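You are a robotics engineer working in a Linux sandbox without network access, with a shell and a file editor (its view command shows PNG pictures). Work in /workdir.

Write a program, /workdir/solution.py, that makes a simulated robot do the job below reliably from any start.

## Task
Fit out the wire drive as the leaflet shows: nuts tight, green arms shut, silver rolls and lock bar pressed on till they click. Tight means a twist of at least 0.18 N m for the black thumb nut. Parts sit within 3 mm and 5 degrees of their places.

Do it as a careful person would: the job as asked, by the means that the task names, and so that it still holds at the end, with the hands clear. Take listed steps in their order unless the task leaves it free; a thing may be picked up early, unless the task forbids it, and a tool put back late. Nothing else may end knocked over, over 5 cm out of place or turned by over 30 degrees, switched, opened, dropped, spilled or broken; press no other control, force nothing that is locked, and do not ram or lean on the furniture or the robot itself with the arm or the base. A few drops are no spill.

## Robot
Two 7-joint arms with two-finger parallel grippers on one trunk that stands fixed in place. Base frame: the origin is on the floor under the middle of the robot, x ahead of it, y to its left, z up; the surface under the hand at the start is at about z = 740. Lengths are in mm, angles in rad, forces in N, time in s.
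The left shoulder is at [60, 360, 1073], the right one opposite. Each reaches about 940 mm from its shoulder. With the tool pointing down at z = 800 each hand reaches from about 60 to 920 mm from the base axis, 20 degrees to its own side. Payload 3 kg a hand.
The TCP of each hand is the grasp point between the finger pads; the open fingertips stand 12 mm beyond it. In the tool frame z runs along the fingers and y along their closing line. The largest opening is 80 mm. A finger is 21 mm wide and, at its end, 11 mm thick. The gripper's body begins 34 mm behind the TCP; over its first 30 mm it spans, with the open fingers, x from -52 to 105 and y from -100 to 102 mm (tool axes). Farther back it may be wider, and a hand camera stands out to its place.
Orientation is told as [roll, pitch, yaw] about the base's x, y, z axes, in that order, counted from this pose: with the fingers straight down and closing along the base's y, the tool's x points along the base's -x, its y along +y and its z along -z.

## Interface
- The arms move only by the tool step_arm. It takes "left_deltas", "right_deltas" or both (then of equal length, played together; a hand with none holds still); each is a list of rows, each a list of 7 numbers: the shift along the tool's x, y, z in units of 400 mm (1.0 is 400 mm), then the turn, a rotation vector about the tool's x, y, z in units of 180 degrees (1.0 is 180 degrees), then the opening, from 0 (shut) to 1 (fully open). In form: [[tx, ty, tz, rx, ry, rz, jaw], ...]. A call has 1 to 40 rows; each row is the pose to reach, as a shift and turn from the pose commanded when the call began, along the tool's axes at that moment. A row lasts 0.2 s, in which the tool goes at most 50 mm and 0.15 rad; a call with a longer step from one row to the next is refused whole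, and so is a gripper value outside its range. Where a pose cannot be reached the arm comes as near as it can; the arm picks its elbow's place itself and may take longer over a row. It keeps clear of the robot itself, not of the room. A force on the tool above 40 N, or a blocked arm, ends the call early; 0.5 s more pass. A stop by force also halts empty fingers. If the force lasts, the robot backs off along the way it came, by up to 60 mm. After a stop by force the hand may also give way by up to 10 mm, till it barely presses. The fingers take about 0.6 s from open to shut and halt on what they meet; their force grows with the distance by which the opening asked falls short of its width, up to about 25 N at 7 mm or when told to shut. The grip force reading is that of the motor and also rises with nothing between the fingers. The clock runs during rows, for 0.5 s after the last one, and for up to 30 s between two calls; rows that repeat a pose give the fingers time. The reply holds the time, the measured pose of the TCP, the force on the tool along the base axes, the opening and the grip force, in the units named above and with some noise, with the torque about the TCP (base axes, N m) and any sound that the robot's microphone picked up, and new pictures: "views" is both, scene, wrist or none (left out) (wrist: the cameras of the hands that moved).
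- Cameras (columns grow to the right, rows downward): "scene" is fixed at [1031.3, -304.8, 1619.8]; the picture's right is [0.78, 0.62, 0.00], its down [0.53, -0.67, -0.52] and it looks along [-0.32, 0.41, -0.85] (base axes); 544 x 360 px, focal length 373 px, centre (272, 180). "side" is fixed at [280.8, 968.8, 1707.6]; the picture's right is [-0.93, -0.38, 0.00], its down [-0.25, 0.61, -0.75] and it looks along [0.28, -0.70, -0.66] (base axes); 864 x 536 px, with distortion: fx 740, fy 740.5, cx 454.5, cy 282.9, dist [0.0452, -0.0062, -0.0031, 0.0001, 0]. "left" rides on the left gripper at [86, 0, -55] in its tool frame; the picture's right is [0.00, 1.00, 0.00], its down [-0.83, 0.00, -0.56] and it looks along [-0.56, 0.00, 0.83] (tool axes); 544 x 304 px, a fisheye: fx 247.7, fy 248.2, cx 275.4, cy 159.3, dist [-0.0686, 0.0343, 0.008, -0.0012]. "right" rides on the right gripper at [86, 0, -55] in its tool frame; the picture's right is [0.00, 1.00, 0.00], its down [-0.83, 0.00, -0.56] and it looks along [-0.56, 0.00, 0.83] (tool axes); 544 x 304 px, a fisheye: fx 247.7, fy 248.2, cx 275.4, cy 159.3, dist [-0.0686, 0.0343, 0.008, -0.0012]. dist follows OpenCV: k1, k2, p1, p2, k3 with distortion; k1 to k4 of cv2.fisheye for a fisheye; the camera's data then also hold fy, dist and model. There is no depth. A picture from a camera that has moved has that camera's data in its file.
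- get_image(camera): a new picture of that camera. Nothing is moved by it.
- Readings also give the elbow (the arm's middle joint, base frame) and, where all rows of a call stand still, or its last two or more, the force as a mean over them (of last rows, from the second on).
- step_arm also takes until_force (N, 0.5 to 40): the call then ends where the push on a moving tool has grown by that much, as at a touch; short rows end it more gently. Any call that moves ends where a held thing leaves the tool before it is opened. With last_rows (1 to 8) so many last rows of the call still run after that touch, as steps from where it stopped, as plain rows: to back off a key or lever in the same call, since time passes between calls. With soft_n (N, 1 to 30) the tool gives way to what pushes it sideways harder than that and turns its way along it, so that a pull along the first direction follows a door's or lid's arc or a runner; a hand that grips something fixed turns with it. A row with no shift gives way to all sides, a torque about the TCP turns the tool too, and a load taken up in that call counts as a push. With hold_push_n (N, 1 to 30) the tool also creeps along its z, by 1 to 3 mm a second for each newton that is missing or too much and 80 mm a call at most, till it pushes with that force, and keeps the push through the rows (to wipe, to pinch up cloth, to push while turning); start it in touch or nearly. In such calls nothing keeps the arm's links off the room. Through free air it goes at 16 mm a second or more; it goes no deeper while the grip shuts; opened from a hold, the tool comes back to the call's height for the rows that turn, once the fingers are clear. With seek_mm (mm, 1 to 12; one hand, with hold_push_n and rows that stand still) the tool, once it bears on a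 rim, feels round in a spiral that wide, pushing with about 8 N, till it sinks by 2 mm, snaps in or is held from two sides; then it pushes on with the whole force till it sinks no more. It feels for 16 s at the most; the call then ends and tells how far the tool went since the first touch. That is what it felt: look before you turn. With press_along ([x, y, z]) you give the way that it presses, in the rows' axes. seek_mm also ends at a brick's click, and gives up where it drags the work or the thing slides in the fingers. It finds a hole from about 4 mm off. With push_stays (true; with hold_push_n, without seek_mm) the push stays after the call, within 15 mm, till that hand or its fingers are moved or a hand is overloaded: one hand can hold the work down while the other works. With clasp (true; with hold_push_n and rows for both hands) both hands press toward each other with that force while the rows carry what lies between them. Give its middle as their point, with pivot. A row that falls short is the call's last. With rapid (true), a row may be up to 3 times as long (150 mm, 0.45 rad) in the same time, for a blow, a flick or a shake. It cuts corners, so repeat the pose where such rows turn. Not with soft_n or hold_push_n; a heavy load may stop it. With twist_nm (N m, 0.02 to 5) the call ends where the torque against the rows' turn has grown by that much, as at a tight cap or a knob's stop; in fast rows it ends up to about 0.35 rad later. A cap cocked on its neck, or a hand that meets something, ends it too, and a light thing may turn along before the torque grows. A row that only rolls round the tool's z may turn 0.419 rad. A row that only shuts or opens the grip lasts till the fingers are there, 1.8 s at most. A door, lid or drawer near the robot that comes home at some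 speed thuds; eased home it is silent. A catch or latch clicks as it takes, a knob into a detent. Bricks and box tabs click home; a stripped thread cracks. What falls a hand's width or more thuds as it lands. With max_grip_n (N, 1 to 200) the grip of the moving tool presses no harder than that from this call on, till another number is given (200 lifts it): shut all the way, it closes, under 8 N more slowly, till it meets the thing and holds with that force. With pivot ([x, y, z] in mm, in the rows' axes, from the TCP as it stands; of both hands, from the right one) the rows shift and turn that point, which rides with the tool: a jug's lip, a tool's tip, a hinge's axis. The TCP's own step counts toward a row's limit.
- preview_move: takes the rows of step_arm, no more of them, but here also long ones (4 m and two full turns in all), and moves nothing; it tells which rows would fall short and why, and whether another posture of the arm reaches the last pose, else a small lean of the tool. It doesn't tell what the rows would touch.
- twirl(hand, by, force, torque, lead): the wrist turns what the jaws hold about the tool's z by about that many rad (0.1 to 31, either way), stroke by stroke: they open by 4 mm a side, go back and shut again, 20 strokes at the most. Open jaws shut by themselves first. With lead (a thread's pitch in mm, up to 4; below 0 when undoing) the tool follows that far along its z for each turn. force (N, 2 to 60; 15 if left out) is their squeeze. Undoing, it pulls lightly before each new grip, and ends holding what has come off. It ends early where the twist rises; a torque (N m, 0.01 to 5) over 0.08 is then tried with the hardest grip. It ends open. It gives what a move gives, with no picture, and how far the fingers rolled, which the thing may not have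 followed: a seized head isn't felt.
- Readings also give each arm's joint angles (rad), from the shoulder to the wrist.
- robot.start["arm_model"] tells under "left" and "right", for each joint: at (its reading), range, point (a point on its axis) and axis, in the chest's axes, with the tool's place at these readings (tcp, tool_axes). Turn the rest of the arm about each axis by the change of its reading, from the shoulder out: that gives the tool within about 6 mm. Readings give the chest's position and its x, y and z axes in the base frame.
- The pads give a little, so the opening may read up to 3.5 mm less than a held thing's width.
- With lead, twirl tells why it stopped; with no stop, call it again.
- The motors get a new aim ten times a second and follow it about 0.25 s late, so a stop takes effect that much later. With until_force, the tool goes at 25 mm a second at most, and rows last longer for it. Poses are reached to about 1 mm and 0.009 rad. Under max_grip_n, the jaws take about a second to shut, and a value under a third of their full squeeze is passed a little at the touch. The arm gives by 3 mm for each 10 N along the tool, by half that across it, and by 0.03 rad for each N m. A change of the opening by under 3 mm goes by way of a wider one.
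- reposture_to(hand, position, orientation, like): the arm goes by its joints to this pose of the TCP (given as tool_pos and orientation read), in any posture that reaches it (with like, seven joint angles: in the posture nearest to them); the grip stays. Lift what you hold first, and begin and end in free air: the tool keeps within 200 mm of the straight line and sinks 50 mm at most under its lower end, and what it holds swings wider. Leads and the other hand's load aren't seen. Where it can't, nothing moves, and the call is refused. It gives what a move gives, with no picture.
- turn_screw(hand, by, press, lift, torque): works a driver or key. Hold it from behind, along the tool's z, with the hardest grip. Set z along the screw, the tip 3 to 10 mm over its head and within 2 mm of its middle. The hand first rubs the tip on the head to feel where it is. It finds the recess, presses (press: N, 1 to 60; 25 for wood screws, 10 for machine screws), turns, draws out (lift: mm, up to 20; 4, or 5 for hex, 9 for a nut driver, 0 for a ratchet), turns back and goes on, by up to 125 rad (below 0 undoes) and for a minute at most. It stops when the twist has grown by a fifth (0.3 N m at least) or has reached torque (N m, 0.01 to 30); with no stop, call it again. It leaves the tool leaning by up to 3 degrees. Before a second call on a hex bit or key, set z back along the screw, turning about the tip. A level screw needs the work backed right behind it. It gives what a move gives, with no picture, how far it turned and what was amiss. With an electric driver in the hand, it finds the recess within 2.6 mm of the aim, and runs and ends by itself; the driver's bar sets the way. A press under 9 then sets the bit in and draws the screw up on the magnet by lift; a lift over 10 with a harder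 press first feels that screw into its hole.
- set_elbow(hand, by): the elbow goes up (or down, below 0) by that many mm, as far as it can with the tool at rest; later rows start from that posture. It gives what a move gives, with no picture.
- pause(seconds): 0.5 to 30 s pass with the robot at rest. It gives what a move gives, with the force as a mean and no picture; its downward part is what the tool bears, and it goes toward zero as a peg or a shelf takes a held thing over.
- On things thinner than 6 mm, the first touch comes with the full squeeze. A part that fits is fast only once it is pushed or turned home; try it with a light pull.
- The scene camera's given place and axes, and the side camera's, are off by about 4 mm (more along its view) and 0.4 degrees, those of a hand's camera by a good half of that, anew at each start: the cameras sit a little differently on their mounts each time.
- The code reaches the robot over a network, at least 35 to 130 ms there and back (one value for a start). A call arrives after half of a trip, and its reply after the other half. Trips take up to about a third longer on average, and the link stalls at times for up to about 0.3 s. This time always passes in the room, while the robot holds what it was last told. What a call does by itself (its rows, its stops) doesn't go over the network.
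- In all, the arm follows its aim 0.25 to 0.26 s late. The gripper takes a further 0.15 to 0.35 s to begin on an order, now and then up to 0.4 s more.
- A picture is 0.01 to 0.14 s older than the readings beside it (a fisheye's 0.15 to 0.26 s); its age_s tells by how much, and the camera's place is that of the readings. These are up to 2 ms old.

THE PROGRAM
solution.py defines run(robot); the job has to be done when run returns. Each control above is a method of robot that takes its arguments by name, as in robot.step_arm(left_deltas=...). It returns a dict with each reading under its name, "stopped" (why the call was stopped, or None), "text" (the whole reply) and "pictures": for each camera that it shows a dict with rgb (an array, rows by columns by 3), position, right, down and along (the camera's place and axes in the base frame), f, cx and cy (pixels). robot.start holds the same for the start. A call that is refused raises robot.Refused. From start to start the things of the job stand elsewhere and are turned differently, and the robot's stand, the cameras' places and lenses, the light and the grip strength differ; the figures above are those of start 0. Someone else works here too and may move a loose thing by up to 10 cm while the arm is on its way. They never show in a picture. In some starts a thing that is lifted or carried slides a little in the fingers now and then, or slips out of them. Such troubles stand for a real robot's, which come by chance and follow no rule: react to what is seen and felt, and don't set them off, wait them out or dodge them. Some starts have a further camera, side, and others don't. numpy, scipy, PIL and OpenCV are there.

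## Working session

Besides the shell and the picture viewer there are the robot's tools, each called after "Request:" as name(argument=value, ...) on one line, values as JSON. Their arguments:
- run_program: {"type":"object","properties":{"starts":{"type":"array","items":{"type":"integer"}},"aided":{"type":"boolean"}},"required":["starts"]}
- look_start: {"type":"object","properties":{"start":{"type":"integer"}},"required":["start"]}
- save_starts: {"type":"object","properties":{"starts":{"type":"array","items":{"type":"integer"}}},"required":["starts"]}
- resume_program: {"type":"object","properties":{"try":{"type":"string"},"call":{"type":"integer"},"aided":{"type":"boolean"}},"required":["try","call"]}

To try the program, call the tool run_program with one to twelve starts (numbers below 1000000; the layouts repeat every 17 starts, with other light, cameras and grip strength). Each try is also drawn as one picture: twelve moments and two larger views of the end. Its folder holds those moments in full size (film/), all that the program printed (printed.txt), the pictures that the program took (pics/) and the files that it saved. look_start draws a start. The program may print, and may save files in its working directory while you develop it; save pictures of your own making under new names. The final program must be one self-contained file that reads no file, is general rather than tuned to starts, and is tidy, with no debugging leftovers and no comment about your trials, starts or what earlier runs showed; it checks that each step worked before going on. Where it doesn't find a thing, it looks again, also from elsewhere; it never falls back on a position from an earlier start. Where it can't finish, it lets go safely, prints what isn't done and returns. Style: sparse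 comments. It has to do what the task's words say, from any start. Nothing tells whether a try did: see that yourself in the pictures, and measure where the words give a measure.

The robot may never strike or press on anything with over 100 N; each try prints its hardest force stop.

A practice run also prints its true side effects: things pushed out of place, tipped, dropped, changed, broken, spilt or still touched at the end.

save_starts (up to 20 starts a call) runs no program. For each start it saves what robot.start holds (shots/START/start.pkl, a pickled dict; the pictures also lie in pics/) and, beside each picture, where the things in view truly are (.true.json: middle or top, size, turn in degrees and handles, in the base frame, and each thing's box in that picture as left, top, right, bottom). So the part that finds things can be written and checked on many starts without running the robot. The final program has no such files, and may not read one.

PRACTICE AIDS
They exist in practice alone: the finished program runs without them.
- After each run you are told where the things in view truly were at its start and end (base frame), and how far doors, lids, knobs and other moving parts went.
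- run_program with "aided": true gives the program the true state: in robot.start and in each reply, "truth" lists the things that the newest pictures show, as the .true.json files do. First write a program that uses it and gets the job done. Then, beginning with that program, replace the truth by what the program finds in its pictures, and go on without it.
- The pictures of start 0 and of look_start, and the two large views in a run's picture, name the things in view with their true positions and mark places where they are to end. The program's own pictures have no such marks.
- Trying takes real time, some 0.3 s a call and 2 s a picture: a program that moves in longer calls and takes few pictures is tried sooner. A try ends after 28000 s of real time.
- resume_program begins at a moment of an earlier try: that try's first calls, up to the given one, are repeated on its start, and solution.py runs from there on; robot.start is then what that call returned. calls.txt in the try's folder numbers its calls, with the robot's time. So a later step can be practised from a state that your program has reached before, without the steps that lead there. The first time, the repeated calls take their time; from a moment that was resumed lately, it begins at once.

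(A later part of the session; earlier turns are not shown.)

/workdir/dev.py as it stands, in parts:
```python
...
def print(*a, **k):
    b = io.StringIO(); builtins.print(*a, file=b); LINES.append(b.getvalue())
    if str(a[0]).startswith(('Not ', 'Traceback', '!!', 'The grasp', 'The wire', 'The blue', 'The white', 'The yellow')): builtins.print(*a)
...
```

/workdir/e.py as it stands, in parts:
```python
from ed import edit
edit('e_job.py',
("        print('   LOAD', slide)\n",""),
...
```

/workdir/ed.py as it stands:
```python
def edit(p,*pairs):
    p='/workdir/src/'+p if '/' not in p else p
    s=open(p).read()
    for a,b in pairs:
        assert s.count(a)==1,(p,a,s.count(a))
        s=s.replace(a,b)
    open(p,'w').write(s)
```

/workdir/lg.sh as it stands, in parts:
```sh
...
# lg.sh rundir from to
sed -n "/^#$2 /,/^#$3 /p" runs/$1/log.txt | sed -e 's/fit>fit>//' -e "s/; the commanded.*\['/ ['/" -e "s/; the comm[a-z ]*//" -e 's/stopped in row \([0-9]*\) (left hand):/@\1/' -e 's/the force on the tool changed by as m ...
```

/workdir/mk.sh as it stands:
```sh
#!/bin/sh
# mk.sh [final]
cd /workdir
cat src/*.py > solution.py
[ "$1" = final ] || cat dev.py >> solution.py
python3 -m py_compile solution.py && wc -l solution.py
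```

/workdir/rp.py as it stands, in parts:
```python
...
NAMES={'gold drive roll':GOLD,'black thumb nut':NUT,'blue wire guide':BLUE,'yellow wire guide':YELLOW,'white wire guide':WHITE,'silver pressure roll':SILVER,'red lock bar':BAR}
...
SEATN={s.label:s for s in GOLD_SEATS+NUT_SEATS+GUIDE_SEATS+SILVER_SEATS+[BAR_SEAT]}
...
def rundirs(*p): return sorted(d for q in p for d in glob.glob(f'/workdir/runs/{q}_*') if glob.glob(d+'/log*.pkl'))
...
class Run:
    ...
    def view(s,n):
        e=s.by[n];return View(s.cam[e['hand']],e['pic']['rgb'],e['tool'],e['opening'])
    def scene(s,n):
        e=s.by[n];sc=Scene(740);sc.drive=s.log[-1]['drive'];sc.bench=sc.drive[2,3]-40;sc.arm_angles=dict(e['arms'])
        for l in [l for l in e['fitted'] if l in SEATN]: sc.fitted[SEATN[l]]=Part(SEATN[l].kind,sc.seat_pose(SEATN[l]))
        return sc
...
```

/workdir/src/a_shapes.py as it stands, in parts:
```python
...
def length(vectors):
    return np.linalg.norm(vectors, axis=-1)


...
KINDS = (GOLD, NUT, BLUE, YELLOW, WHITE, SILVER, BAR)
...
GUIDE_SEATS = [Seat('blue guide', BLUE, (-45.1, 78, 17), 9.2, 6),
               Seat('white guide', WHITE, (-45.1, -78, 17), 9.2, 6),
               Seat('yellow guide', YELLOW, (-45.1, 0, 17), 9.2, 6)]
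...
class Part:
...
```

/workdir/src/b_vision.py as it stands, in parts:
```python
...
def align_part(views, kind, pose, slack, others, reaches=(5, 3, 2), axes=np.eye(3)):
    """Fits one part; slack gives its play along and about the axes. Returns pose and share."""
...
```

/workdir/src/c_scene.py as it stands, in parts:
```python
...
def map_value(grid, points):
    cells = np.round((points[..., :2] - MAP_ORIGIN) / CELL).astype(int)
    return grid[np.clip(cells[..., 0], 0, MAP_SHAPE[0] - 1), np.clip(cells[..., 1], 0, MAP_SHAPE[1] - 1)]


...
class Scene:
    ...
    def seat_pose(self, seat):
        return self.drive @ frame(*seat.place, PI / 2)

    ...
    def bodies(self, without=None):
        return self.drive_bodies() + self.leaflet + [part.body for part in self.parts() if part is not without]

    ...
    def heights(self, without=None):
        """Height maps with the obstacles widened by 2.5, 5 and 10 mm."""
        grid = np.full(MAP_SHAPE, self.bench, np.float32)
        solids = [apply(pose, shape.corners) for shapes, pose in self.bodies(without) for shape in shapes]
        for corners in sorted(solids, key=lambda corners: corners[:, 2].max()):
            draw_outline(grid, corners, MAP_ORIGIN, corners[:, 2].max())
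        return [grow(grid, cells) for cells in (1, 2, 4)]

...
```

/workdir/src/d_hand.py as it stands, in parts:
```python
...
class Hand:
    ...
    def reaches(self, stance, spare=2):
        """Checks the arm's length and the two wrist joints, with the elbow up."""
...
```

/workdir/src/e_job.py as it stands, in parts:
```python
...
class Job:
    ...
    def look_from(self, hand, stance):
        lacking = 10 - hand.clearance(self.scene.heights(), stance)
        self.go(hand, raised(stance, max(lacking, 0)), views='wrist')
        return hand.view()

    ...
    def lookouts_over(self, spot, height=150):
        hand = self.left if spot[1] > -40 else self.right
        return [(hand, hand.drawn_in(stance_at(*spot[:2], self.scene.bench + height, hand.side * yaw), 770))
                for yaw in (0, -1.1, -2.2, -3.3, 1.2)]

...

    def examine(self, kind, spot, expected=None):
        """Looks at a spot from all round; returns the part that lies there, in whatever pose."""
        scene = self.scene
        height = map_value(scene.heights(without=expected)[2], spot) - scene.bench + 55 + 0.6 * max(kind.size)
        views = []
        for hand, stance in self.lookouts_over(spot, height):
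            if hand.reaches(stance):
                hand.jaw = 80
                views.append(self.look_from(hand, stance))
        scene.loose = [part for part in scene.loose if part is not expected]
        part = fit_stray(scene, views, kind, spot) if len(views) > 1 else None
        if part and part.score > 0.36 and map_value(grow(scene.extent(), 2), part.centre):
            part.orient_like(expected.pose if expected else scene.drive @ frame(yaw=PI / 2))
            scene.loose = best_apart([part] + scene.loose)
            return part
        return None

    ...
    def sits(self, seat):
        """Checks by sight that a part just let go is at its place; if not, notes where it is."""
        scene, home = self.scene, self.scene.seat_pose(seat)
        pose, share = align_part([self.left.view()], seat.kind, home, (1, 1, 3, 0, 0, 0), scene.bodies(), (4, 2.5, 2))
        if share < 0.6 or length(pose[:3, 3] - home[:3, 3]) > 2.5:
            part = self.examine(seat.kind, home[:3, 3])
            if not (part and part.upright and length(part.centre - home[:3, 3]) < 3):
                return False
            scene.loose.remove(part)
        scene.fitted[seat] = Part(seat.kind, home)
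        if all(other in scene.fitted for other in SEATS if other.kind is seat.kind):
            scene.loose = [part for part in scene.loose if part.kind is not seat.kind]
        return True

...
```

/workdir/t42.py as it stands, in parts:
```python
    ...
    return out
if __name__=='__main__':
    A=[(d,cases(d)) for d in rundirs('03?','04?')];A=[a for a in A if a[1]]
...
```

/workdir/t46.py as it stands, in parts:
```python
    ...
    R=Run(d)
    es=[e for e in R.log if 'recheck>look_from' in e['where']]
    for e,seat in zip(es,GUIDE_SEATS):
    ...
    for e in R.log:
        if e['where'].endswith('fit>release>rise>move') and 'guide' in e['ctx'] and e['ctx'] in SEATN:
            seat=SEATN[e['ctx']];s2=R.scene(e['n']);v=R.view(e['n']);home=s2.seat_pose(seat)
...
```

View /workdir/v/a.png

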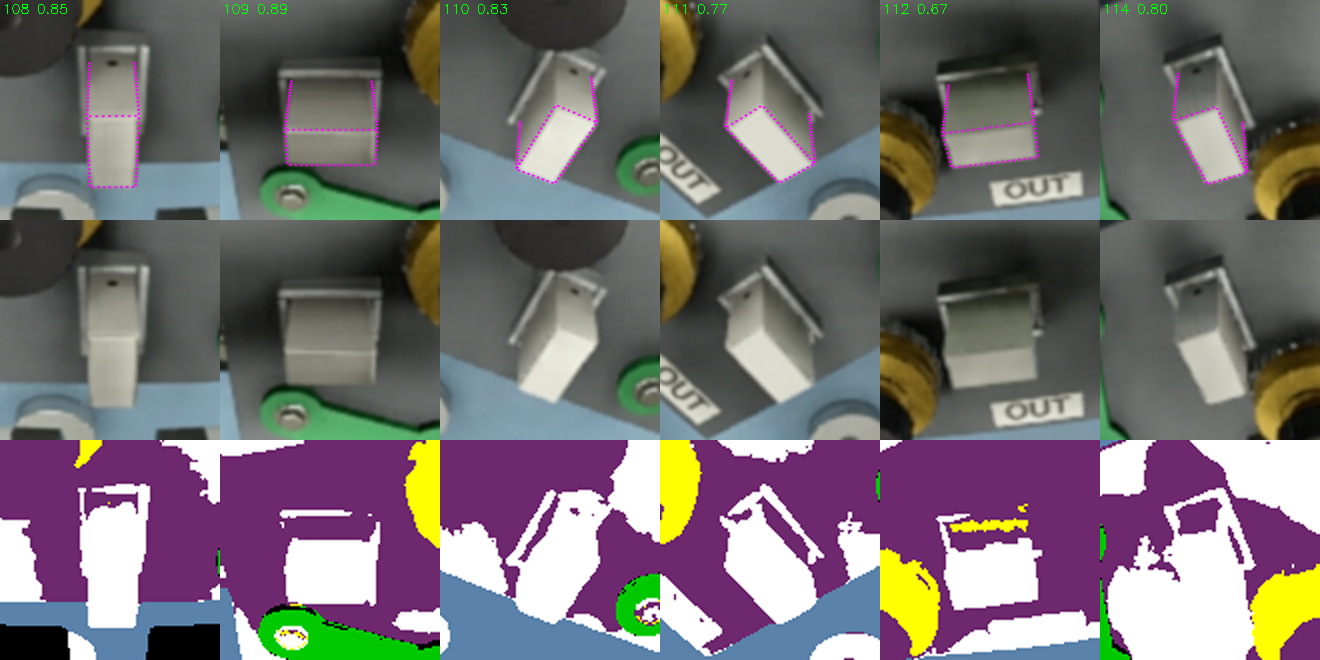

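```bash
cd /workdir; export OMP_NUM_THREADS=1 OPENBLAS_NUM_THREADS=1; cat > t48.py <<'E'
from rp import *
from multiprocessing import Pool
def one(d):
    R=Run(d);out=[];k=0
    for i,e in enumerate(R.log):
        w=e['where']
        if w.endswith('fit>release>rise>move') and e['ctx'] in SEATN: seat=SEATN[e['ctx']];mode='rel'
        elif 'recheck>look_from' in w and '048' in d: seat=min(GUIDE_SEATS,key=lambda s:abs(50+s.place[1]-e['tool'][1,3]));mode='re'
        else: continue
        sc=R.scene(e['n']);sc.fitted.pop(seat,None);home=sc.seat_pose(seat)
        t=[t for t in e['truth'] if NAMES.get(t['name']) is seat.kind and length(t['centre']-home[:3,3])<12]
        ok=bool(t) and t[0]['tilt'] in (0,1,179,180) and length(t[0]['centre']-home[:3,3])<2.6
        def f(V):
            pose,share=align_part(V,seat.kind,home,(1,1,3,0,0,0),sc.bodies(),(4,2.5,2));return round(float(share),2),round(float(length((pose-home)[:3,3])),1)
        g=list(itertools.takewhile(lambda q:'sits>examine' in q['where'],R.log[i+1:]))
        out.append((mode,d[-12:].replace('_start',':'),seat.kind.name,ok,t and t[0]['tilt'],f([R.view(e['n'])]),f([R.view(q['n']) for q in g]) if g else None))
    return out
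if __name__=='__main__':
    res=[r for rs in Pool(2).map(one,rundirs('03[4-9]','04?'),1) for r in rs];pickle.dump(res,open('/tmp/sit.pkl','wb'))
    for mode in ('rel','re'):
      for k in KINDS:
        a=[r for r in res if r[0]==mode and r[2]==k.name and r[3]]
        if a: print(mode,k.name,len(a),'share',sorted(r[5][0] for r in a)[:5],'off',sorted(r[5][1] for r in a)[-5:])
    for r in res:
        if r[6] or not r[3]: print(r)
E
python3 t48.py
```

```text
rel gold roll 70 share [0.57, 0.63, 0.65, 0.66, 0.66] off [1.0, 1.1, 1.1, 1.1, 1.4]
rel thumb nut 70 share [0.68, 0.73, 0.74, 0.75, 0.76] off [0.8, 0.8, 0.9, 1.0, 1.1]
rel blue guide 37 share [0.64, 0.65, 0.68, 0.7, 0.7] off [1.1, 1.1, 1.2, 1.4, 1.5]
rel yellow guide 35 share [0.72, 0.76, 0.77, 0.78, 0.79] off [1.5, 1.6, 1.7, 1.9, 2.5]
rel white guide 33 share [0.72, 0.74, 0.76, 0.78, 0.79] off [2.2, 2.2, 2.2, 2.3, 2.5]
rel silver roll 58 share [0.87, 0.88, 0.88, 0.89, 0.89] off [1.8, 1.9, 1.9, 2.0, 2.0]
rel lock bar 27 share [0.93, 0.95, 0.96, 0.97, 0.97] off [1.0, 1.0, 1.0, 1.1, 1.2]
re blue guide 3 share [0.7, 0.71, 0.92] off [0.6, 0.7, 1.3]
re yellow guide 3 share [0.65, 0.7, 0.7] off [0.4, 0.5, 0.7]
re white guide 5 share [0.7, 0.7, 0.72, 0.74, 0.8] off [0.4, 0.4, 0.4, 0.5, 1.0]
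('rel', '038:244', 'gold roll', np.True_, 0, (0.57, 0.8), (0.86, 0.6))
('rel', '045:408', 'silver roll', False, [], (0.95, 1.1), None)
('rel', '045:409', 'silver roll', np.False_, 0, (0.93, 2.2), None)
('rel', '048:417', 'white guide', np.True_, 0, (0.85, 2.5), (0.75, 0.6))
('re', '048:418', 'blue guide', False, 9, (0.48, 0.9), (0.55, 3.0))
('re', '048:419', 'blue guide', False, 59, (0.14, 0.6), (0.28, 1.2))
('re', '048:420', 'yellow guide', False, 14, (0.37, 1.1), (0.4, 1.7))
('re', '048:421', 'yellow guide', False, 18, (0.3, 1.4), (0.32, 1.5))
```

```bash
cd /workdir; export OMP_NUM_THREADS=1 OPENBLAS_NUM_THREADS=1; python3 - <<'E'
from ed import edit
edit('e_job.py',
("""    def examine(self, kind, spot, expected=None):
        \"\"\"Looks at a spot from all round; returns the part that lies there, in whatever pose.\"\"\"
        scene = self.scene
        height = map_value(scene.heights(without=expected)[2], spot) - scene.bench + 55 + 0.6 * max(kind.size)
        views = []
        for hand, stance in self.lookouts_over(spot, height):
            if hand.reaches(stance):
                hand.jaw = 80
                views.append(self.look_from(hand, stance))
        scene.loose""","""    def look_round(self, kind, spot, expected=None):
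        scene = self.scene
        height = map_value(scene.heights(without=expected)[2], spot) - scene.bench + 55 + 0.6 * max(kind.size)
        views = []
        for hand, stance in self.lookouts_over(spot, height):
            if hand.reaches(stance):
                hand.jaw = 80
                views.append(self.look_from(hand, stance))
        return views

    def examine(self, kind, spot, expected=None, views=None):
        \"\"\"Looks at a spot from all round; returns the part that lies there, in whatever pose.\"\"\"
        scene, views = self.scene, views or self.look_round(kind, spot, expected)
        scene.loose"""),
("""        \"\"\"Checks by sight that a part just let go is at its place; if not, notes where it is.\"\"\"
        scene, home = self.scene, self.scene.seat_pose(seat)
        pose, share = align_part([self.left.view()], seat.kind, home, (1, 1, 3, 0, 0, 0), scene.bodies(), (4, 2.5, 2))
        if share < 0.6 or length(pose[:3, 3] - home[:3, 3]) > 2.5:
            part = self.examine(seat.kind, home[:3, 3])
            if not (part and part.upright and length(part.centre - home[:3, 3]) < 3):
                return False
            scene.loose.remove(part)
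        scene.fitted[seat] = Part(seat.kind, home)
""","""        \"\"\"Checks by sight that a part is at its place; if not, notes where it is.\"\"\"
        scene, home = self.scene, Part(seat.kind, self.scene.seat_pose(seat))

        def seen(views):
            pose, share = align_part(views, seat.kind, home.pose, (1, 1, 3, 0, 0, 0), scene.bodies(), (4, 2.5, 2))
            return share > 0.6 and length(pose[:3, 3] - home.centre) < 2.5

        if not (seen([self.left.view()]) or seen(views := self.look_round(seat.kind, home.centre))):
            part = self.examine(seat.kind, home.centre, views=views)
            if not (part and part.upright and length(part.centre - home.centre) < 3):
                return False
            scene.loose.remove(part)
        scene.fitted[seat] = home
"""))
E
python3 - <<'E'
from rp import *
R=Run('045_start409')
for e in R.log:
    if e['where'].endswith('fit>release>rise>move') and 'silver' in e['ctx']:
        print(e['n'],e['ctx'],[(t['centre'],t['tilt']) for t in e['truth'] if 'silver' in t['name']],R.scene(e['n']).seat_pose(SEATN[e['ctx']])[:3,3])
print([(t['centre'],t['tilt']) for t in R.log[-1]['truth'] if 'silver' in t['name']])
E
grep -B8 -A4 'The grasp of a silver' runs/048_start421/log.txt | sed 's/fit>fit>//' | cut -c1-220
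```

```text
314 left silver roll [([738.0, 85.0, 792.0], 0), ([726.0, -290.0, 746.0], 0)] [735.55  86.02 791.52]
348 right silver roll [([735.0, 86.0, 792.0], 0), ([736.0, 14.0, 792.0], 0)] [735.61  13.82 791.52]
[([735.0, 86.0, 792.0], 0), ([736.0, 14.0, 792.0], 0)]
#173 790 r fetch>shut_arms>look_from>go>park>travel>move  p[428.4, -518.6, 997.6] o[0.0, -0.002, 0.0] j48.4 F[0.5, -0.4, 0.1] E1398  
#174 795 l fetch>shut_arms>look_from>go>travel>move {'views': 'wrist'} p[749.4, 52.5, 887.6] o[-0.003, -0.002, -1.571] j79.8 F[0.3, 0.1, -0.3] E1212  
   DRIVE [760.05, 49.86, 778.56] -0.0006 {1: 1.1, -1: -0.1} share 0.86 mount [83.68, -0.17, -55.67]
#175 799 l fetch>confirm>look_from>go>travel>move {'views': 'wrist'} p[594.4, -183.8, 819.1] o[-0.002, 0.003, -0.869] j55.8 F[-0.8, 0.2, 0.7] E1171  
   SAW silver [ 591.8 -182.7] s0.96 e[-0.2  0.3]
#176 802 l fetch>pick>go>travel>move  p[594.0, -184.5, 775.9] o[-0.002, 0.003, -0.869] j55.8 F[-0.1, 0.5, -0.1] E1146  
#177 804 l fetch>pick>move {'until_force': 6} p[593.7, -184.9, 754.6] o[-0.002, 0.003, -0.869] j55.8 F[-0.3, 0.1, 0.4] E1132  
#178 806 l fetch>pick>set_jaw>stay {'views': 'wrist'} p[593.6, -184.8, 754.5] o[-0.002, 0.003, -0.869] j0.0 F[0.7, 0.3, -0.1] E1132  
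The grasp of a silver roll failed
#179 808 l fetch>pick>set_jaw>stay  p[593.6, -184.8, 754.5] o[-0.002, 0.003, -0.869] j55.8 F[0.0, 0.0, -0.1] E1132  
#180 811 l fetch>pick>rise>move {'until_force': 12} p[593.7, -183.1, 800.5] o[-0.002, 0.003, -0.869] j55.8 F[-0.4, -0.2, -0.8] E1161  
#181 815 l fetch>shut_arms>look_from>go>travel>move {'views': 'wrist'} p[749.6, 51.1, 886.4] o[0.0, -0.003, -1.575] j79.9 F[-0.2, -0.4, -0.8] E1213  
   DRIVE [760.05, 49.86, 778.56] -0.0006 {1: 1.4, -1: 0.0} share 0.84 mount [83.68, -0.17, -55.67]
```

```bash
cd /workdir; ./mk.sh final; python3 -m pyflakes solution.py 2>&1 | head; awk 'length>120' solution.py | head; grep -n -i -E 'truth|debug|open\(|pickle|start [0-9]|trial' solution.py; cp solution.py old/final_049.py; rm -rf old/src_049; cp -r src old/src_049
```

```text
1774 solution.py
python3.13: No module named pyflakes
903:                trial = turned(pose, sign * move[:3], sign * move[3:])
904:                if (value := merit(trial)) > best:
905:                    best, pose = value, trial
```

Request:
run_program(starts=[500,501,502,503,504,505,506,507,508,509,510,511])

```text
start 500: the program ran to its end; ended at 930 s after 225 calls; force stops 0; side effects: none; picture: runs/049_start500/film.png
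truly, at the start (base frame, mm): gold drive roll middle [678.0, 222.0, 746.0], turned -71.0 degrees; gold drive roll middle [589.0, 282.0, 746.0], turned -71.0 degrees; blue wire guide middle [719.0, 400.0, 757.0], turned -76.0 degrees; yellow wire guide middle [822.0, 298.0, 757.0], turned -117.0 degrees; white wire guide middle [747.0, 248.0, 757.0], turned -83.0 degrees; black thumb nut middle [799.0, 230.0, 752.0], turned -90.0 degrees; silver pressure roll middle [597.0, -152.0, 746.0], turned -60.0 degrees; black thumb nut middle [792.0, 364.0, 752.0], turned -122.0 degrees; silver pressure roll middle [687.0, -237.0, 746.0], turned -85.0 degrees; red lock bar middle [907.0, -193.0, 748.0], turned -118.0 degrees
truly, at the end (base frame, mm): gold drive roll middle [695.0, 86.0, 792.0], turned -101.0 degrees; gold drive roll middle [695.0, 14.0, 792.0], turned -112.0 degrees; blue wire guide middle [715.0, 128.0, 797.0], turned -90.0 degrees; yellow wire guide middle [715.0, 50.0, 797.0], turned -90.0 degrees; white wire guide middle [715.0, -28.0, 797.0], turned -90.0 degrees; black thumb nut middle [694.0, 86.0, 810.0], turned -148.0 degrees; silver pressure roll middle [736.0, 86.0, 792.0], turned -10.0 degrees; black thumb nut middle [694.0, 14.0, 810.0], turned 162.0 degrees; silver pressure roll middle [736.0, 14.0, 792.0], turned -35.0 degrees; red lock bar middle [779.0, 50.0, 812.0], turned -90.0 degrees
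truly, parts that move: left pressure arm turns from 0 (shut) to 45 (open) degrees: 45 at the start, -0 to 45 on the way, 0.4 at the end; right pressure arm turns from 0 (shut) to 45 (open) degrees: 45 at the start, -0 to 45 on the way, 0.4 at the end
The left thumb nut is tight: 0.45 N m
The right thumb nut is tight: 0.30 N m
The wire drive is fitted out

start 501: the program ran to its end; ended at 1036 s after 231 calls; force stops 0; side effects: none; picture: runs/049_start501/film.png
truly, at the start (base frame, mm): gold drive roll middle [659.0, 261.0, 746.0], turned -65.0 degrees; gold drive roll middle [680.0, 333.0, 746.0], turned -96.0 degrees; blue wire guide middle [853.0, 382.0, 757.0], turned -101.0 degrees; yellow wire guide middle [790.0, 369.0, 757.0], turned -123.0 degrees; white wire guide middle [830.0, 233.0, 757.0], turned -93.0 degrees; black thumb nut middle [764.0, 222.0, 752.0], turned -102.0 degrees; silver pressure roll middle [589.0, -116.0, 746.0], turned -100.0 degrees; black thumb nut middle [744.0, 294.0, 752.0], turned -78.0 degrees; silver pressure roll middle [671.0, -192.0, 746.0], turned -129.0 degrees; red lock bar middle [814.0, -181.0, 748.0], turned -90.0 degrees; right pressure arm middle [789.0, -12.0, 787.0], turned to 45.0 degrees (shut 0.0, open 45.0)
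truly, at the end (base frame, mm): gold drive roll middle [695.0, 86.0, 792.0], turned -110.0 degrees; gold drive roll middle [694.0, 14.0, 792.0], turned -139.0 degrees; blue wire guide middle [715.0, 128.0, 797.0], turned -90.0 degrees; yellow wire guide middle [715.0, 50.0, 797.0], turned -90.0 degrees; white wire guide middle [715.0, -28.0, 797.0], turned -90.0 degrees; black thumb nut middle [695.0, 14.0, 810.0], turned -166.0 degrees; silver pressure roll middle [736.0, 86.0, 792.0], turned -79.0 degrees; black thumb nut middle [694.0, 86.0, 810.0], turned -143.0 degrees; silver pressure roll middle [736.0, 14.0, 792.0], turned -69.0 degrees; red lock bar middle [779.0, 50.0, 812.0], turned -90.0 degrees
truly, parts that move: right pressure arm turns from 0 (shut) to 45 (open) degrees: 45 at the start, -0 to 45 on the way, 0.3 at the end; left pressure arm turns from 0 (shut) to 45 (open) degrees: 45 at the start, -0 to 45 on the way, 0 at the end
The left gold roll slipped out of the fingers
The left gold roll slipped out of the fingers
The left thumb nut is tight: 0.47 N m
The right thumb nut is tight: 0.45 N m
The wire drive is fitted out

start 502: the program ran to its end; ended at 1197 s after 286 calls; force stops 0; side effects: none; picture: runs/049_start502/film.png
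truly, at the start (base frame, mm): gold drive roll middle [617.0, 179.0, 746.0], turned -91.0 degrees; gold drive roll middle [703.0, 376.0, 746.0], turned -78.0 degrees; blue wire guide middle [794.0, 360.0, 757.0], turned -90.0 degrees; yellow wire guide middle [784.0, 241.0, 757.0], turned -100.0 degrees; white wire guide middle [861.0, 286.0, 757.0], turned -85.0 degrees; black thumb nut middle [817.0, 185.0, 752.0], turned -72.0 degrees; silver pressure roll middle [688.0, -129.0, 746.0], turned -80.0 degrees; black thumb nut middle [674.0, 295.0, 752.0], turned -115.0 degrees; silver pressure roll middle [633.0, -246.0, 746.0], turned -111.0 degrees; red lock bar middle [883.0, -206.0, 748.0], turned -56.0 degrees; right pressure arm middle [789.0, -12.0, 787.0], turned to 45.0 degrees (shut 0.0, open 45.0)
truly, at the end (base frame, mm): gold drive roll middle [694.0, 86.0, 792.0], turned -130.0 degrees; gold drive roll middle [694.0, 14.0, 792.0], turned 152.0 degrees; blue wire guide middle [715.0, 128.0, 797.0], turned -90.0 degrees; yellow wire guide middle [715.0, 50.0, 797.0], turned -90.0 degrees; white wire guide middle [715.0, -28.0, 797.0], turned -90.0 degrees; black thumb nut middle [694.0, 14.0, 810.0], turned -97.0 degrees; silver pressure roll middle [736.0, 86.0, 792.0], turned -140.0 degrees; black thumb nut middle [694.0, 86.0, 810.0], turned -176.0 degrees; silver pressure roll middle [736.0, 14.0, 792.0], turned -61.0 degrees; red lock bar middle [779.0, 50.0, 812.0], turned -90.0 degrees
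truly, parts that move: right pressure arm turns from 0 (shut) to 45 (open) degrees: 45 at the start, -0 to 45 on the way, 0.2 at the end; left pressure arm turns from 0 (shut) to 45 (open) degrees: 45 at the start, -0 to 45 on the way, 0.3 at the end
The right gold roll slipped out of the fingers
The left thumb nut is tight: 0.45 N m
The right thumb nut is tight: 0.45 N m
The grasp of a lock bar failed
The wire drive is fitted out

start 503: the program ran to its end; ended at 918 s after 215 calls; force stops 0; side effects: none; picture: runs/049_start503/film.png
truly, at the start (base frame, mm): gold drive roll middle [703.0, 258.0, 746.0], turned -112.0 degrees; gold drive roll middle [670.0, 341.0, 746.0], turned -106.0 degrees; blue wire guide middle [813.0, 400.0, 757.0], turned -121.0 degrees; yellow wire guide middle [734.0, 332.0, 757.0], turned -98.0 degrees; white wire guide middle [849.0, 279.0, 757.0], turned -96.0 degrees; black thumb nut middle [803.0, 263.0, 752.0], turned -92.0 degrees; silver pressure roll middle [622.0, -128.0, 746.0], turned -60.0 degrees; black thumb nut middle [803.0, 347.0, 752.0], turned -69.0 degrees; silver pressure roll middle [661.0, -279.0, 746.0], turned -111.0 degrees; red lock bar middle [898.0, -193.0, 748.0], turned -80.0 degrees; right pressure arm middle [789.0, -12.0, 787.0], turned to 45.0 degrees (shut 0.0, open 45.0); left pressure arm middle [789.0, 112.0, 787.0], turned to 45.0 degrees (shut 0.0, open 45.0)
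truly, at the end (base frame, mm): gold drive roll middle [695.0, 86.0, 792.0], turned -152.0 degrees; gold drive roll middle [694.0, 14.0, 792.0], turned -146.0 degrees; blue wire guide middle [715.0, 128.0, 797.0], turned -90.0 degrees; yellow wire guide middle [715.0, 50.0, 797.0], turned -90.0 degrees; white wire guide middle [715.0, -28.0, 797.0], turned -90.0 degrees; black thumb nut middle [695.0, 14.0, 810.0], turned -145.0 degrees; silver pressure roll middle [736.0, 86.0, 792.0], turned 11.0 degrees; black thumb nut middle [694.0, 86.0, 810.0], turned -130.0 degrees; silver pressure roll middle [736.0, 14.0, 792.0], turned -61.0 degrees; red lock bar middle [779.0, 50.0, 812.0], turned -90.0 degrees
truly, parts that move: right pressure arm turns from 0 (shut) to 45 (open) degrees: 45 at the start, -0 to 45 on the way, 0.2 at the end; left pressure arm turns from 0 (shut) to 45 (open) degrees: 45 at the start, -0 to 45 on the way, 0.3 at the end
The left thumb nut is tight: 0.45 N m
The right thumb nut is tight: 0.45 N m
The wire drive is fitted out

start 504: the program ran to its end; ended at 817 s after 185 calls; force stops 0; side effects: none; picture: runs/049_start504/film.png
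truly, at the start (base frame, mm): gold drive roll middle [594.0, 221.0, 746.0], turned -53.0 degrees; gold drive roll middle [646.0, 376.0, 746.0], turned -57.0 degrees; blue wire guide middle [724.0, 355.0, 757.0], turned -56.0 degrees; yellow wire guide middle [775.0, 234.0, 757.0], turned -57.0 degrees; white wire guide middle [768.0, 301.0, 757.0], turned -88.0 degrees; black thumb nut middle [674.0, 265.0, 752.0], turned -56.0 degrees; silver pressure roll middle [652.0, -146.0, 746.0], turned -100.0 degrees; black thumb nut middle [837.0, 198.0, 752.0], turned -63.0 degrees; silver pressure roll middle [651.0, -229.0, 746.0], turned -120.0 degrees; red lock bar middle [790.0, -231.0, 748.0], turned -93.0 degrees; left pressure arm middle [789.0, 112.0, 787.0], turned to 45.0 degrees (shut 0.0, open 45.0); right pressure arm middle [789.0, -12.0, 787.0], turned to 45.0 degrees (shut 0.0, open 45.0)
truly, at the end (base frame, mm): gold drive roll middle [695.0, 86.0, 792.0], turned -93.0 degrees; gold drive roll middle [694.0, 14.0, 792.0], turned -98.0 degrees; blue wire guide middle [715.0, 128.0, 797.0], turned -90.0 degrees; yellow wire guide middle [715.0, 50.0, 797.0], turned -90.0 degrees; white wire guide middle [715.0, -28.0, 797.0], turned -90.0 degrees; black thumb nut middle [694.0, 86.0, 810.0], turned -118.0 degrees; silver pressure roll middle [736.0, 86.0, 792.0], turned -49.0 degrees; black thumb nut middle [695.0, 14.0, 810.0], turned -100.0 degrees; silver pressure roll middle [736.0, 14.0, 792.0], turned -70.0 degrees; red lock bar middle [779.0, 50.0, 812.0], turned -90.0 degrees
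truly, parts that move: left pressure arm turns from 0 (shut) to 45 (open) degrees: 45 at the start, -0 to 45 on the way, 0.5 at the end; right pressure arm turns from 0 (shut) to 45 (open) degrees: 45 at the start, -0 to 45 on the way, 0.6 at the end
The left thumb nut is tight: 0.45 N m
The right thumb nut is tight: 0.37 N m
The wire drive is fitted out

start 505: the program ran to its end; ended at 948 s after 213 calls; force stops 0; side effects: none; picture: runs/049_start505/film.png
truly, at the start (base frame, mm): gold drive roll middle [638.0, 239.0, 746.0], turned -122.0 degrees; gold drive roll middle [612.0, 307.0, 746.0], turned -83.0 degrees; blue wire guide middle [820.0, 389.0, 757.0], turned -98.0 degrees; yellow wire guide middle [767.0, 315.0, 757.0], turned -80.0 degrees; white wire guide middle [801.0, 267.0, 757.0], turned -117.0 degrees; black thumb nut middle [739.0, 271.0, 752.0], turned -85.0 degrees; silver pressure roll middle [615.0, -164.0, 746.0], turned -75.0 degrees; black thumb nut middle [714.0, 356.0, 752.0], turned -78.0 degrees; silver pressure roll middle [716.0, -233.0, 746.0], turned -115.0 degrees; red lock bar middle [832.0, -196.0, 748.0], turned -88.0 degrees; left pressure arm middle [789.0, 112.0, 787.0], turned to 45.0 degrees (shut 0.0, open 45.0); right pressure arm middle [789.0, -12.0, 787.0], turned to 45.0 degrees (shut 0.0, open 45.0)
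truly, at the end (base frame, mm): gold drive roll middle [694.0, 14.0, 792.0], turned -162.0 degrees; gold drive roll middle [694.0, 86.0, 792.0], turned -123.0 degrees; blue wire guide middle [715.0, 128.0, 797.0], turned -90.0 degrees; yellow wire guide middle [715.0, 50.0, 797.0], turned -90.0 degrees; white wire guide middle [715.0, -28.0, 797.0], turned -90.0 degrees; black thumb nut middle [695.0, 14.0, 810.0], turned -127.0 degrees; silver pressure roll middle [736.0, 86.0, 792.0], turned -24.0 degrees; black thumb nut middle [694.0, 86.0, 810.0], turned -142.0 degrees; silver pressure roll middle [735.0, 14.0, 792.0], turned -65.0 degrees; red lock bar middle [779.0, 50.0, 812.0], turned -90.0 degrees
truly, parts that move: left pressure arm turns from 0 (shut) to 45 (open) degrees: 45 at the start, -0 to 45 on the way, 0.3 at the end; right pressure arm turns from 0 (shut) to 45 (open) degrees: 45 at the start, -0 to 45 on the way, -0 at the end
The left thumb nut is tight: 0.45 N m
The right thumb nut is tight: 0.45 N m
The white guide slipped out of the fingers
The wire drive is fitted out

start 506: the program ran to its end; ended at 1493 s after 269 calls; force stops 0; side effects: none; picture: runs/049_start506/film.png
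truly, at the start (base frame, mm): gold drive roll middle [634.0, 219.0, 746.0], turned -76.0 degrees; gold drive roll middle [583.0, 350.0, 746.0], turned -95.0 degrees; blue wire guide middle [775.0, 308.0, 757.0], turned -124.0 degrees; yellow wire guide middle [939.0, 241.0, 757.0], turned -98.0 degrees; white wire guide middle [806.0, 202.0, 757.0], turned -76.0 degrees; black thumb nut middle [753.0, 255.0, 752.0], turned -75.0 degrees; silver pressure roll middle [639.0, -141.0, 746.0], turned -104.0 degrees; black thumb nut middle [812.0, 377.0, 752.0], turned -80.0 degrees; silver pressure roll middle [601.0, -245.0, 746.0], turned -115.0 degrees; red lock bar middle [782.0, -169.0, 748.0], turned -123.0 degrees; left pressure arm middle [789.0, 112.0, 787.0], turned to 45.0 degrees (shut 0.0, open 45.0); right pressure arm middle [789.0, -12.0, 787.0], turned to 45.0 degrees (shut 0.0, open 45.0)
truly, at the end (base frame, mm): gold drive roll middle [694.0, 86.0, 792.0], turned -116.0 degrees; gold drive roll middle [695.0, 14.0, 792.0], turned -135.0 degrees; blue wire guide middle [715.0, 128.0, 797.0], turned -90.0 degrees; yellow wire guide middle [939.0, 241.0, 757.0], turned -98.0 degrees; white wire guide middle [715.0, -28.0, 797.0], turned -90.0 degrees; black thumb nut middle [695.0, 86.0, 810.0], turned -136.0 degrees; silver pressure roll middle [639.0, -141.0, 746.0], turned -104.0 degrees; black thumb nut middle [695.0, 14.0, 810.0], turned -144.0 degrees; silver pressure roll middle [601.0, -245.0, 746.0], turned -115.0 degrees; red lock bar middle [782.0, -169.0, 748.0], turned -123.0 degrees
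truly, parts that move: left pressure arm turns from 0 (shut) to 45 (open) degrees: 45 at the start, 45 to 45 on the way, 45 at the end; right pressure arm turns from 0 (shut) to 45 (open) degrees: 45 at the start, 45 to 45 on the way, 45 at the end
The left thumb nut is tight: 0.45 N m
The right thumb nut is tight: 0.45 N m
Not done: yellow guide, left silver roll, right silver roll, lock bar, arms shut; no yellow guide was found within reach

start 507: the program ran to its end; ended at 1000 s after 231 calls; force stops 0; side effects: none; picture: runs/049_start507/film.png
truly, at the start (base frame, mm): gold drive roll middle [649.0, 187.0, 746.0], turned -111.0 degrees; gold drive roll middle [705.0, 348.0, 746.0], turned -67.0 degrees; blue wire guide middle [827.0, 383.0, 757.0], turned -90.0 degrees; yellow wire guide middle [847.0, 204.0, 757.0], turned -62.0 degrees; white wire guide middle [828.0, 263.0, 757.0], turned -51.0 degrees; black thumb nut middle [760.0, 267.0, 752.0], turned -99.0 degrees; silver pressure roll middle [608.0, -69.0, 746.0], turned -103.0 degrees; black thumb nut middle [683.0, 260.0, 752.0], turned -92.0 degrees; silver pressure roll middle [727.0, -188.0, 746.0], turned -85.0 degrees; red lock bar middle [793.0, -132.0, 748.0], turned -106.0 degrees; right pressure arm middle [789.0, -12.0, 787.0], turned to 45.0 degrees (shut 0.0, open 45.0); left pressure arm middle [789.0, 112.0, 787.0], turned to 45.0 degrees (shut 0.0, open 45.0)
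truly, at the end (base frame, mm): gold drive roll middle [695.0, 14.0, 792.0], turned -151.0 degrees; gold drive roll middle [695.0, 86.0, 792.0], turned -107.0 degrees; blue wire guide middle [715.0, 128.0, 797.0], turned -90.0 degrees; yellow wire guide middle [715.0, 50.0, 797.0], turned -90.0 degrees; white wire guide middle [715.0, -28.0, 797.0], turned -90.0 degrees; black thumb nut middle [694.0, 86.0, 810.0], turned -168.0 degrees; silver pressure roll middle [736.0, 86.0, 792.0], turned -103.0 degrees; black thumb nut middle [695.0, 14.0, 810.0], turned -154.0 degrees; silver pressure roll middle [736.0, 14.0, 792.0], turned -25.0 degrees; red lock bar middle [779.0, 50.0, 812.0], turned -90.0 degrees
truly, parts that move: right pressure arm turns from 0 (shut) to 45 (open) degrees: 45 at the start, -0 to 45 on the way, 0.4 at the end; left pressure arm turns from 0 (shut) to 45 (open) degrees: 45 at the start, -0 to 45 on the way, 0.3 at the end
The left thumb nut is tight: 0.34 N m
The right thumb nut is tight: 0.45 N m
The wire drive is fitted out

start 508: the program ran to its end; ended at 845 s after 188 calls; force stops 0; side effects: none; picture: runs/049_start508/film.png
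truly, at the start (base frame, mm): gold drive roll middle [677.0, 241.0, 746.0], turned -120.0 degrees; gold drive roll middle [689.0, 310.0, 746.0], turned -66.0 degrees; blue wire guide middle [860.0, 417.0, 757.0], turned -118.0 degrees; yellow wire guide middle [814.0, 284.0, 757.0], turned -109.0 degrees; white wire guide middle [774.0, 267.0, 757.0], turned -83.0 degrees; black thumb nut middle [736.0, 234.0, 752.0], turned -87.0 degrees; silver pressure roll middle [668.0, -131.0, 746.0], turned -103.0 degrees; black thumb nut middle [770.0, 318.0, 752.0], turned -101.0 degrees; silver pressure roll middle [693.0, -275.0, 746.0], turned -71.0 degrees; red lock bar middle [767.0, -148.0, 748.0], turned -102.0 degrees; right pressure arm middle [789.0, -12.0, 787.0], turned to 45.0 degrees (shut 0.0, open 45.0); left pressure arm middle [789.0, 112.0, 787.0], turned to 45.0 degrees (shut 0.0, open 45.0)
truly, at the end (base frame, mm): gold drive roll middle [694.0, 86.0, 792.0], turned -159.0 degrees; gold drive roll middle [695.0, 14.0, 792.0], turned -106.0 degrees; blue wire guide middle [715.0, 128.0, 797.0], turned -90.0 degrees; yellow wire guide middle [715.0, 50.0, 797.0], turned -90.0 degrees; white wire guide middle [715.0, -28.0, 797.0], turned -90.0 degrees; black thumb nut middle [695.0, 86.0, 810.0], turned -109.0 degrees; silver pressure roll middle [736.0, 86.0, 792.0], turned -33.0 degrees; black thumb nut middle [694.0, 14.0, 810.0], turned -163.0 degrees; silver pressure roll middle [736.0, 14.0, 792.0], turned -20.0 degrees; red lock bar middle [779.0, 50.0, 812.0], turned -90.0 degrees
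truly, parts that move: right pressure arm turns from 0 (shut) to 45 (open) degrees: 45 at the start, -0 to 45 on the way, 0 at the end; left pressure arm turns from 0 (shut) to 45 (open) degrees: 45 at the start, -0 to 45 on the way, 0.3 at the end
The left thumb nut is tight: 0.45 N m
The right thumb nut is tight: 0.45 N m
The wire drive is fitted out

start 509: the program ran to its end; ended at 996 s after 234 calls; force stops 0; side effects: none; picture: runs/049_start509/film.png
truly, at the start (base frame, mm): gold drive roll middle [622.0, 239.0, 746.0], turned -56.0 degrees; gold drive roll middle [695.0, 325.0, 746.0], turned -74.0 degrees; blue wire guide middle [750.0, 371.0, 757.0], turned -90.0 degrees; yellow wire guide middle [944.0, 286.0, 757.0], turned -59.0 degrees; white wire guide middle [781.0, 228.0, 757.0], turned -109.0 degrees; black thumb nut middle [735.0, 250.0, 752.0], turned -96.0 degrees; silver pressure roll middle [662.0, -154.0, 746.0], turned -97.0 degrees; black thumb nut middle [794.0, 351.0, 752.0], turned -118.0 degrees; silver pressure roll middle [598.0, -155.0, 746.0], turned -68.0 degrees; red lock bar middle [831.0, -168.0, 748.0], turned -71.0 degrees; right pressure arm middle [789.0, -12.0, 787.0], turned to 45.0 degrees (shut 0.0, open 45.0); left pressure arm middle [789.0, 112.0, 787.0], turned to 45.0 degrees (shut 0.0, open 45.0)
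truly, at the end (base frame, mm): gold drive roll middle [695.0, 14.0, 792.0], turned -97.0 degrees; gold drive roll middle [694.0, 86.0, 792.0], turned -114.0 degrees; blue wire guide middle [715.0, 128.0, 797.0], turned -90.0 degrees; yellow wire guide middle [715.0, 50.0, 797.0], turned -90.0 degrees; white wire guide middle [715.0, -28.0, 797.0], turned -90.0 degrees; black thumb nut middle [695.0, 86.0, 810.0], turned -160.0 degrees; silver pressure roll middle [736.0, 86.0, 792.0], turned -47.0 degrees; black thumb nut middle [695.0, 14.0, 810.0], turned 178.0 degrees; silver pressure roll middle [736.0, 14.0, 792.0], turned -18.0 degrees; red lock bar middle [779.0, 50.0, 812.0], turned -90.0 degrees
truly, parts that move: right pressure arm turns from 0 (shut) to 45 (open) degrees: 45 at the start, -0 to 45 on the way, 0.3 at the end; left pressure arm turns from 0 (shut) to 45 (open) degrees: 45 at the start, -0 to 45 on the way, 0 at the end
The left thumb nut is tight: 0.31 N m
The right thumb nut is tight: 0.30 N m
The wire drive is fitted out

start 510: the program ran to its end; ended at 1024 s after 230 calls; force stops 0; side effects: none; picture: runs/049_start510/film.png
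truly, at the start (base frame, mm): gold drive roll middle [670.0, 233.0, 746.0], turned -106.0 degrees; gold drive roll middle [651.0, 325.0, 746.0], turned -126.0 degrees; blue wire guide middle [817.0, 384.0, 757.0], turned -59.0 degrees; yellow wire guide middle [809.0, 328.0, 757.0], turned -64.0 degrees; white wire guide middle [745.0, 261.0, 757.0], turned -56.0 degrees; black thumb nut middle [633.0, 138.0, 752.0], turned -82.0 degrees; silver pressure roll middle [604.0, -101.0, 746.0], turned -110.0 degrees; black thumb nut middle [898.0, 238.0, 752.0], turned -95.0 degrees; silver pressure roll middle [640.0, -203.0, 746.0], turned -99.0 degrees; red lock bar middle [821.0, -116.0, 748.0], turned -112.0 degrees; right pressure arm middle [789.0, -12.0, 787.0], turned to 45.0 degrees (shut 0.0, open 45.0); left pressure arm middle [789.0, 112.0, 787.0], turned to 45.0 degrees (shut 0.0, open 45.0); leaflet middle [1028.0, -37.0, 873.0], turned -88.0 degrees
truly, at the end (base frame, mm): gold drive roll middle [695.0, 86.0, 792.0], turned -146.0 degrees; gold drive roll middle [695.0, 14.0, 792.0], turned -165.0 degrees; blue wire guide middle [715.0, 128.0, 797.0], turned -90.0 degrees; yellow wire guide middle [715.0, 50.0, 797.0], turned -90.0 degrees; white wire guide middle [715.0, -28.0, 797.0], turned -90.0 degrees; black thumb nut middle [695.0, 86.0, 810.0], turned -147.0 degrees; silver pressure roll middle [736.0, 86.0, 792.0], turned -99.0 degrees; black thumb nut middle [694.0, 14.0, 810.0], turned 108.0 degrees; silver pressure roll middle [736.0, 14.0, 792.0], turned -95.0 degrees; red lock bar middle [779.0, 50.0, 812.0], turned -90.0 degrees
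truly, parts that move: right pressure arm turns from 0 (shut) to 45 (open) degrees: 45 at the start, -0 to 45 on the way, 0.5 at the end; left pressure arm turns from 0 (shut) to 45 (open) degrees: 45 at the start, -0 to 45 on the way, 0.3 at the end
The left thumb nut is tight: 0.30 N m
The right thumb nut is tight: 0.40 N m
The wire drive is fitted out

start 511: the program ran to its end; ended at 863 s after 198 calls; force stops 0; side effects: none; picture: runs/049_start511/film.png
truly, at the start (base frame, mm): gold drive roll middle [704.0, 237.0, 746.0], turned -71.0 degrees; gold drive roll middle [761.0, 390.0, 746.0], turned -109.0 degrees; blue wire guide middle [821.0, 396.0, 757.0], turned -90.0 degrees; yellow wire guide middle [769.0, 263.0, 757.0], turned -75.0 degrees; white wire guide middle [825.0, 296.0, 757.0], turned -88.0 degrees; black thumb nut middle [841.0, 194.0, 752.0], turned -119.0 degrees; silver pressure roll middle [606.0, -136.0, 746.0], turned -96.0 degrees; black thumb nut middle [770.0, 326.0, 752.0], turned -105.0 degrees; silver pressure roll middle [726.0, -290.0, 746.0], turned -95.0 degrees; red lock bar middle [820.0, -126.0, 748.0], turned -56.0 degrees; left pressure arm middle [789.0, 112.0, 787.0], turned to 45.0 degrees (shut 0.0, open 45.0); right pressure arm middle [789.0, -12.0, 787.0], turned to 45.0 degrees (shut 0.0, open 45.0)
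truly, at the end (base frame, mm): gold drive roll middle [695.0, 86.0, 792.0], turned -100.0 degrees; gold drive roll middle [695.0, 14.0, 792.0], turned -149.0 degrees; blue wire guide middle [715.0, 128.0, 797.0], turned -90.0 degrees; yellow wire guide middle [715.0, 50.0, 797.0], turned -90.0 degrees; white wire guide middle [715.0, -28.0, 797.0], turned -90.0 degrees; black thumb nut middle [694.0, 14.0, 810.0], turned -148.0 degrees; silver pressure roll middle [736.0, 86.0, 792.0], turned -35.0 degrees; black thumb nut middle [694.0, 86.0, 810.0], turned -166.0 degrees; silver pressure roll middle [736.0, 14.0, 792.0], turned -45.0 degrees; red lock bar middle [779.0, 50.0, 812.0], turned -90.0 degrees
truly, parts that move: left pressure arm turns from 0 (shut) to 45 (open) degrees: 45 at the start, -0 to 45 on the way, 0.3 at the end; right pressure arm turns from 0 (shut) to 45 (open) degrees: 45 at the start, -0 to 45 on the way, 0 at the end
The left thumb nut is tight: 0.45 N m
The right thumb nut is tight: 0.45 N m
The wire drive is fitted out
```

```bash
cd /workdir; cat un.py; ls runs/049_start506; ls runs/049_start506/pics | grep -c png; cat t38.py; grep -h -E 'yellow' runs/048_start421/log.txt runs/045_start404/log.txt | cut -c1-260 | head -20
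```

```text
from rp import *
from PIL import Image
class Plain:
    """An unaided try, rebuilt from its pictures."""
    def __init__(s,r,hand='left'):
        s.dir=rundir(r);st=FakeRobot().start
        roll,pitch,yaw=st[hand+'_orientation']
        s.nominal=Camera(st['pictures'][hand],frame(*st[hand+'_tool_pos'],yaw,pitch,roll)@TOOL_DOWN).mount
        s.files={int(f.split('/')[-1][:3]):f for f in glob.glob(f'{s.dir}/pics/*_{hand}.png')}
        s.ns=sorted(s.files);s.hand=hand
        pic,tool=s.pic(s.ns[1]);s.cam=Camera(pic,tool)
        sc=s.scene=Scene(740.);vs=[s.view(n) for n in s.ns[1:7]]
        sc.spot_drive(vs[0]);sc.fit_drive(vs[:1],(6,4,2),place=True);sc.note(vs[0])
        print('drive',sc.fit_drive(vs,(8,5,3,2,2),place=True,mount=True),sc.drive[:3,3])
        sc.loose,sc.paper_edge=[],sc.paper_edge[:0]
        for n in s.ns[1:9]: sc.note(s.view(n))
    def pic(s,n):
        f=s.files[n];p=json.load(open(f[:-3]+'json'));p['rgb']=np.array(Image.open(f).convert('RGB'))
        pose=frame(*p['position']);pose[:3,:3]=Rotation.from_matrix(np.array([p['right'],p['down'],p['along']]).T).as_matrix()
        return p,pose@inverse(s.nominal)
    def view(s,n,opening=80):
        p,tool=s.pic(n);return View(s.cam,p['rgb'],tool,opening)
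calls.txt
film
film.png
pics
printed.txt
solution.py
170
import glob,json,sys,numpy as np
for run in sys.argv[1:]:
    out=[]
    for f in sorted(glob.glob(f'runs/{run}/pics/*.json')):
        n=f.split('/')[-1]
        if 'left' in n or 'right' in n:
            p=json.load(open(f));R=np.array([p['right'],p['down'],p['along']]).T
            M=np.array([[0,1,0],[-.83,0,-.558],[-.558,0,.83]]).T
            T=R@M.T;tcp=np.array(p['position'])-T@[86,0,-55]
            out.append('%s %d,%d,%d'%(n[:5].replace('_',''),*tcp)+('' if T[2,2]<-.98 else '/'))
    print(run,' | '.join(out[12:]))
   SAW yellow [938.7 240.6] s0.92 e[-0.3 -0.4] -8d | white [805.8 201.3] s0.91 e[-0.2 -0.7] 1d | blue [774.6 308.3] s0.91 e[-0.4  0.3] 1d | lock [ 781.9 -167.6] s0.91 e[-0.1  1.4] 1d | thumb [752.9 254.8] s0.82 e[-0.1 -0.2]
   SAW yellow [940.1 240.6] s0.97 e[ 1.1 -0.4] -3d | blue [775.9 308.7] s0.95 e[0.9 0.7] -1d | thumb [754.1 255.7] s0.92 e[1.1 0.7] | thumb [813.2 377.7] s0.89 e[1.2 0.7] | white [807.  202.3] s0.89 e[1.  0.3] 0d
   SAW yellow [938.2 241.1] s0.93 e[-0.8  0.1] 5d | blue [774.5 308.9] s0.87 e[-0.5  0.9] 0d
   SAW yellow [937.1 241.4] s0.86 e[-1.9  0.4] -6d | white [805.3 203.5] s0.85 e[-0.7  1.5] 0d
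== FIT yellow guide
   SAW yellow [939.5 239.2] s0.86 e[ 0.5 -1.8] 0d
   SET 125 l yellow 819 271 t0
   SAW yellow [818.1 272.2] s0.86 e[0.1 0.2] -1d
   HELD yellow wire guide off(tool) [ 0.3 -0.1 -0.8] tilt 0
   SITS yellow guide
!! KNOCK 252 [('yellow wire guide', [717.0, 47.0, 800.0], 18)]
   EX 261 yellow 716 46 798 t19 s0.64 e1 t18
!! NOT SITTING yellow guide
The yellow guide has been knocked
== FIT yellow guide
   EX 267 yellow 716 46 798 t18 s0.67 e1 t18
!! SET 276 l yellow 598 43 t0
   EX 282 yellow 598 42 755 t0 s0.77 e1 t0
   HELD yellow wire guide off(tool) [-0.1 -0.  -1.5] tilt 0
   SITS yellow guide
```

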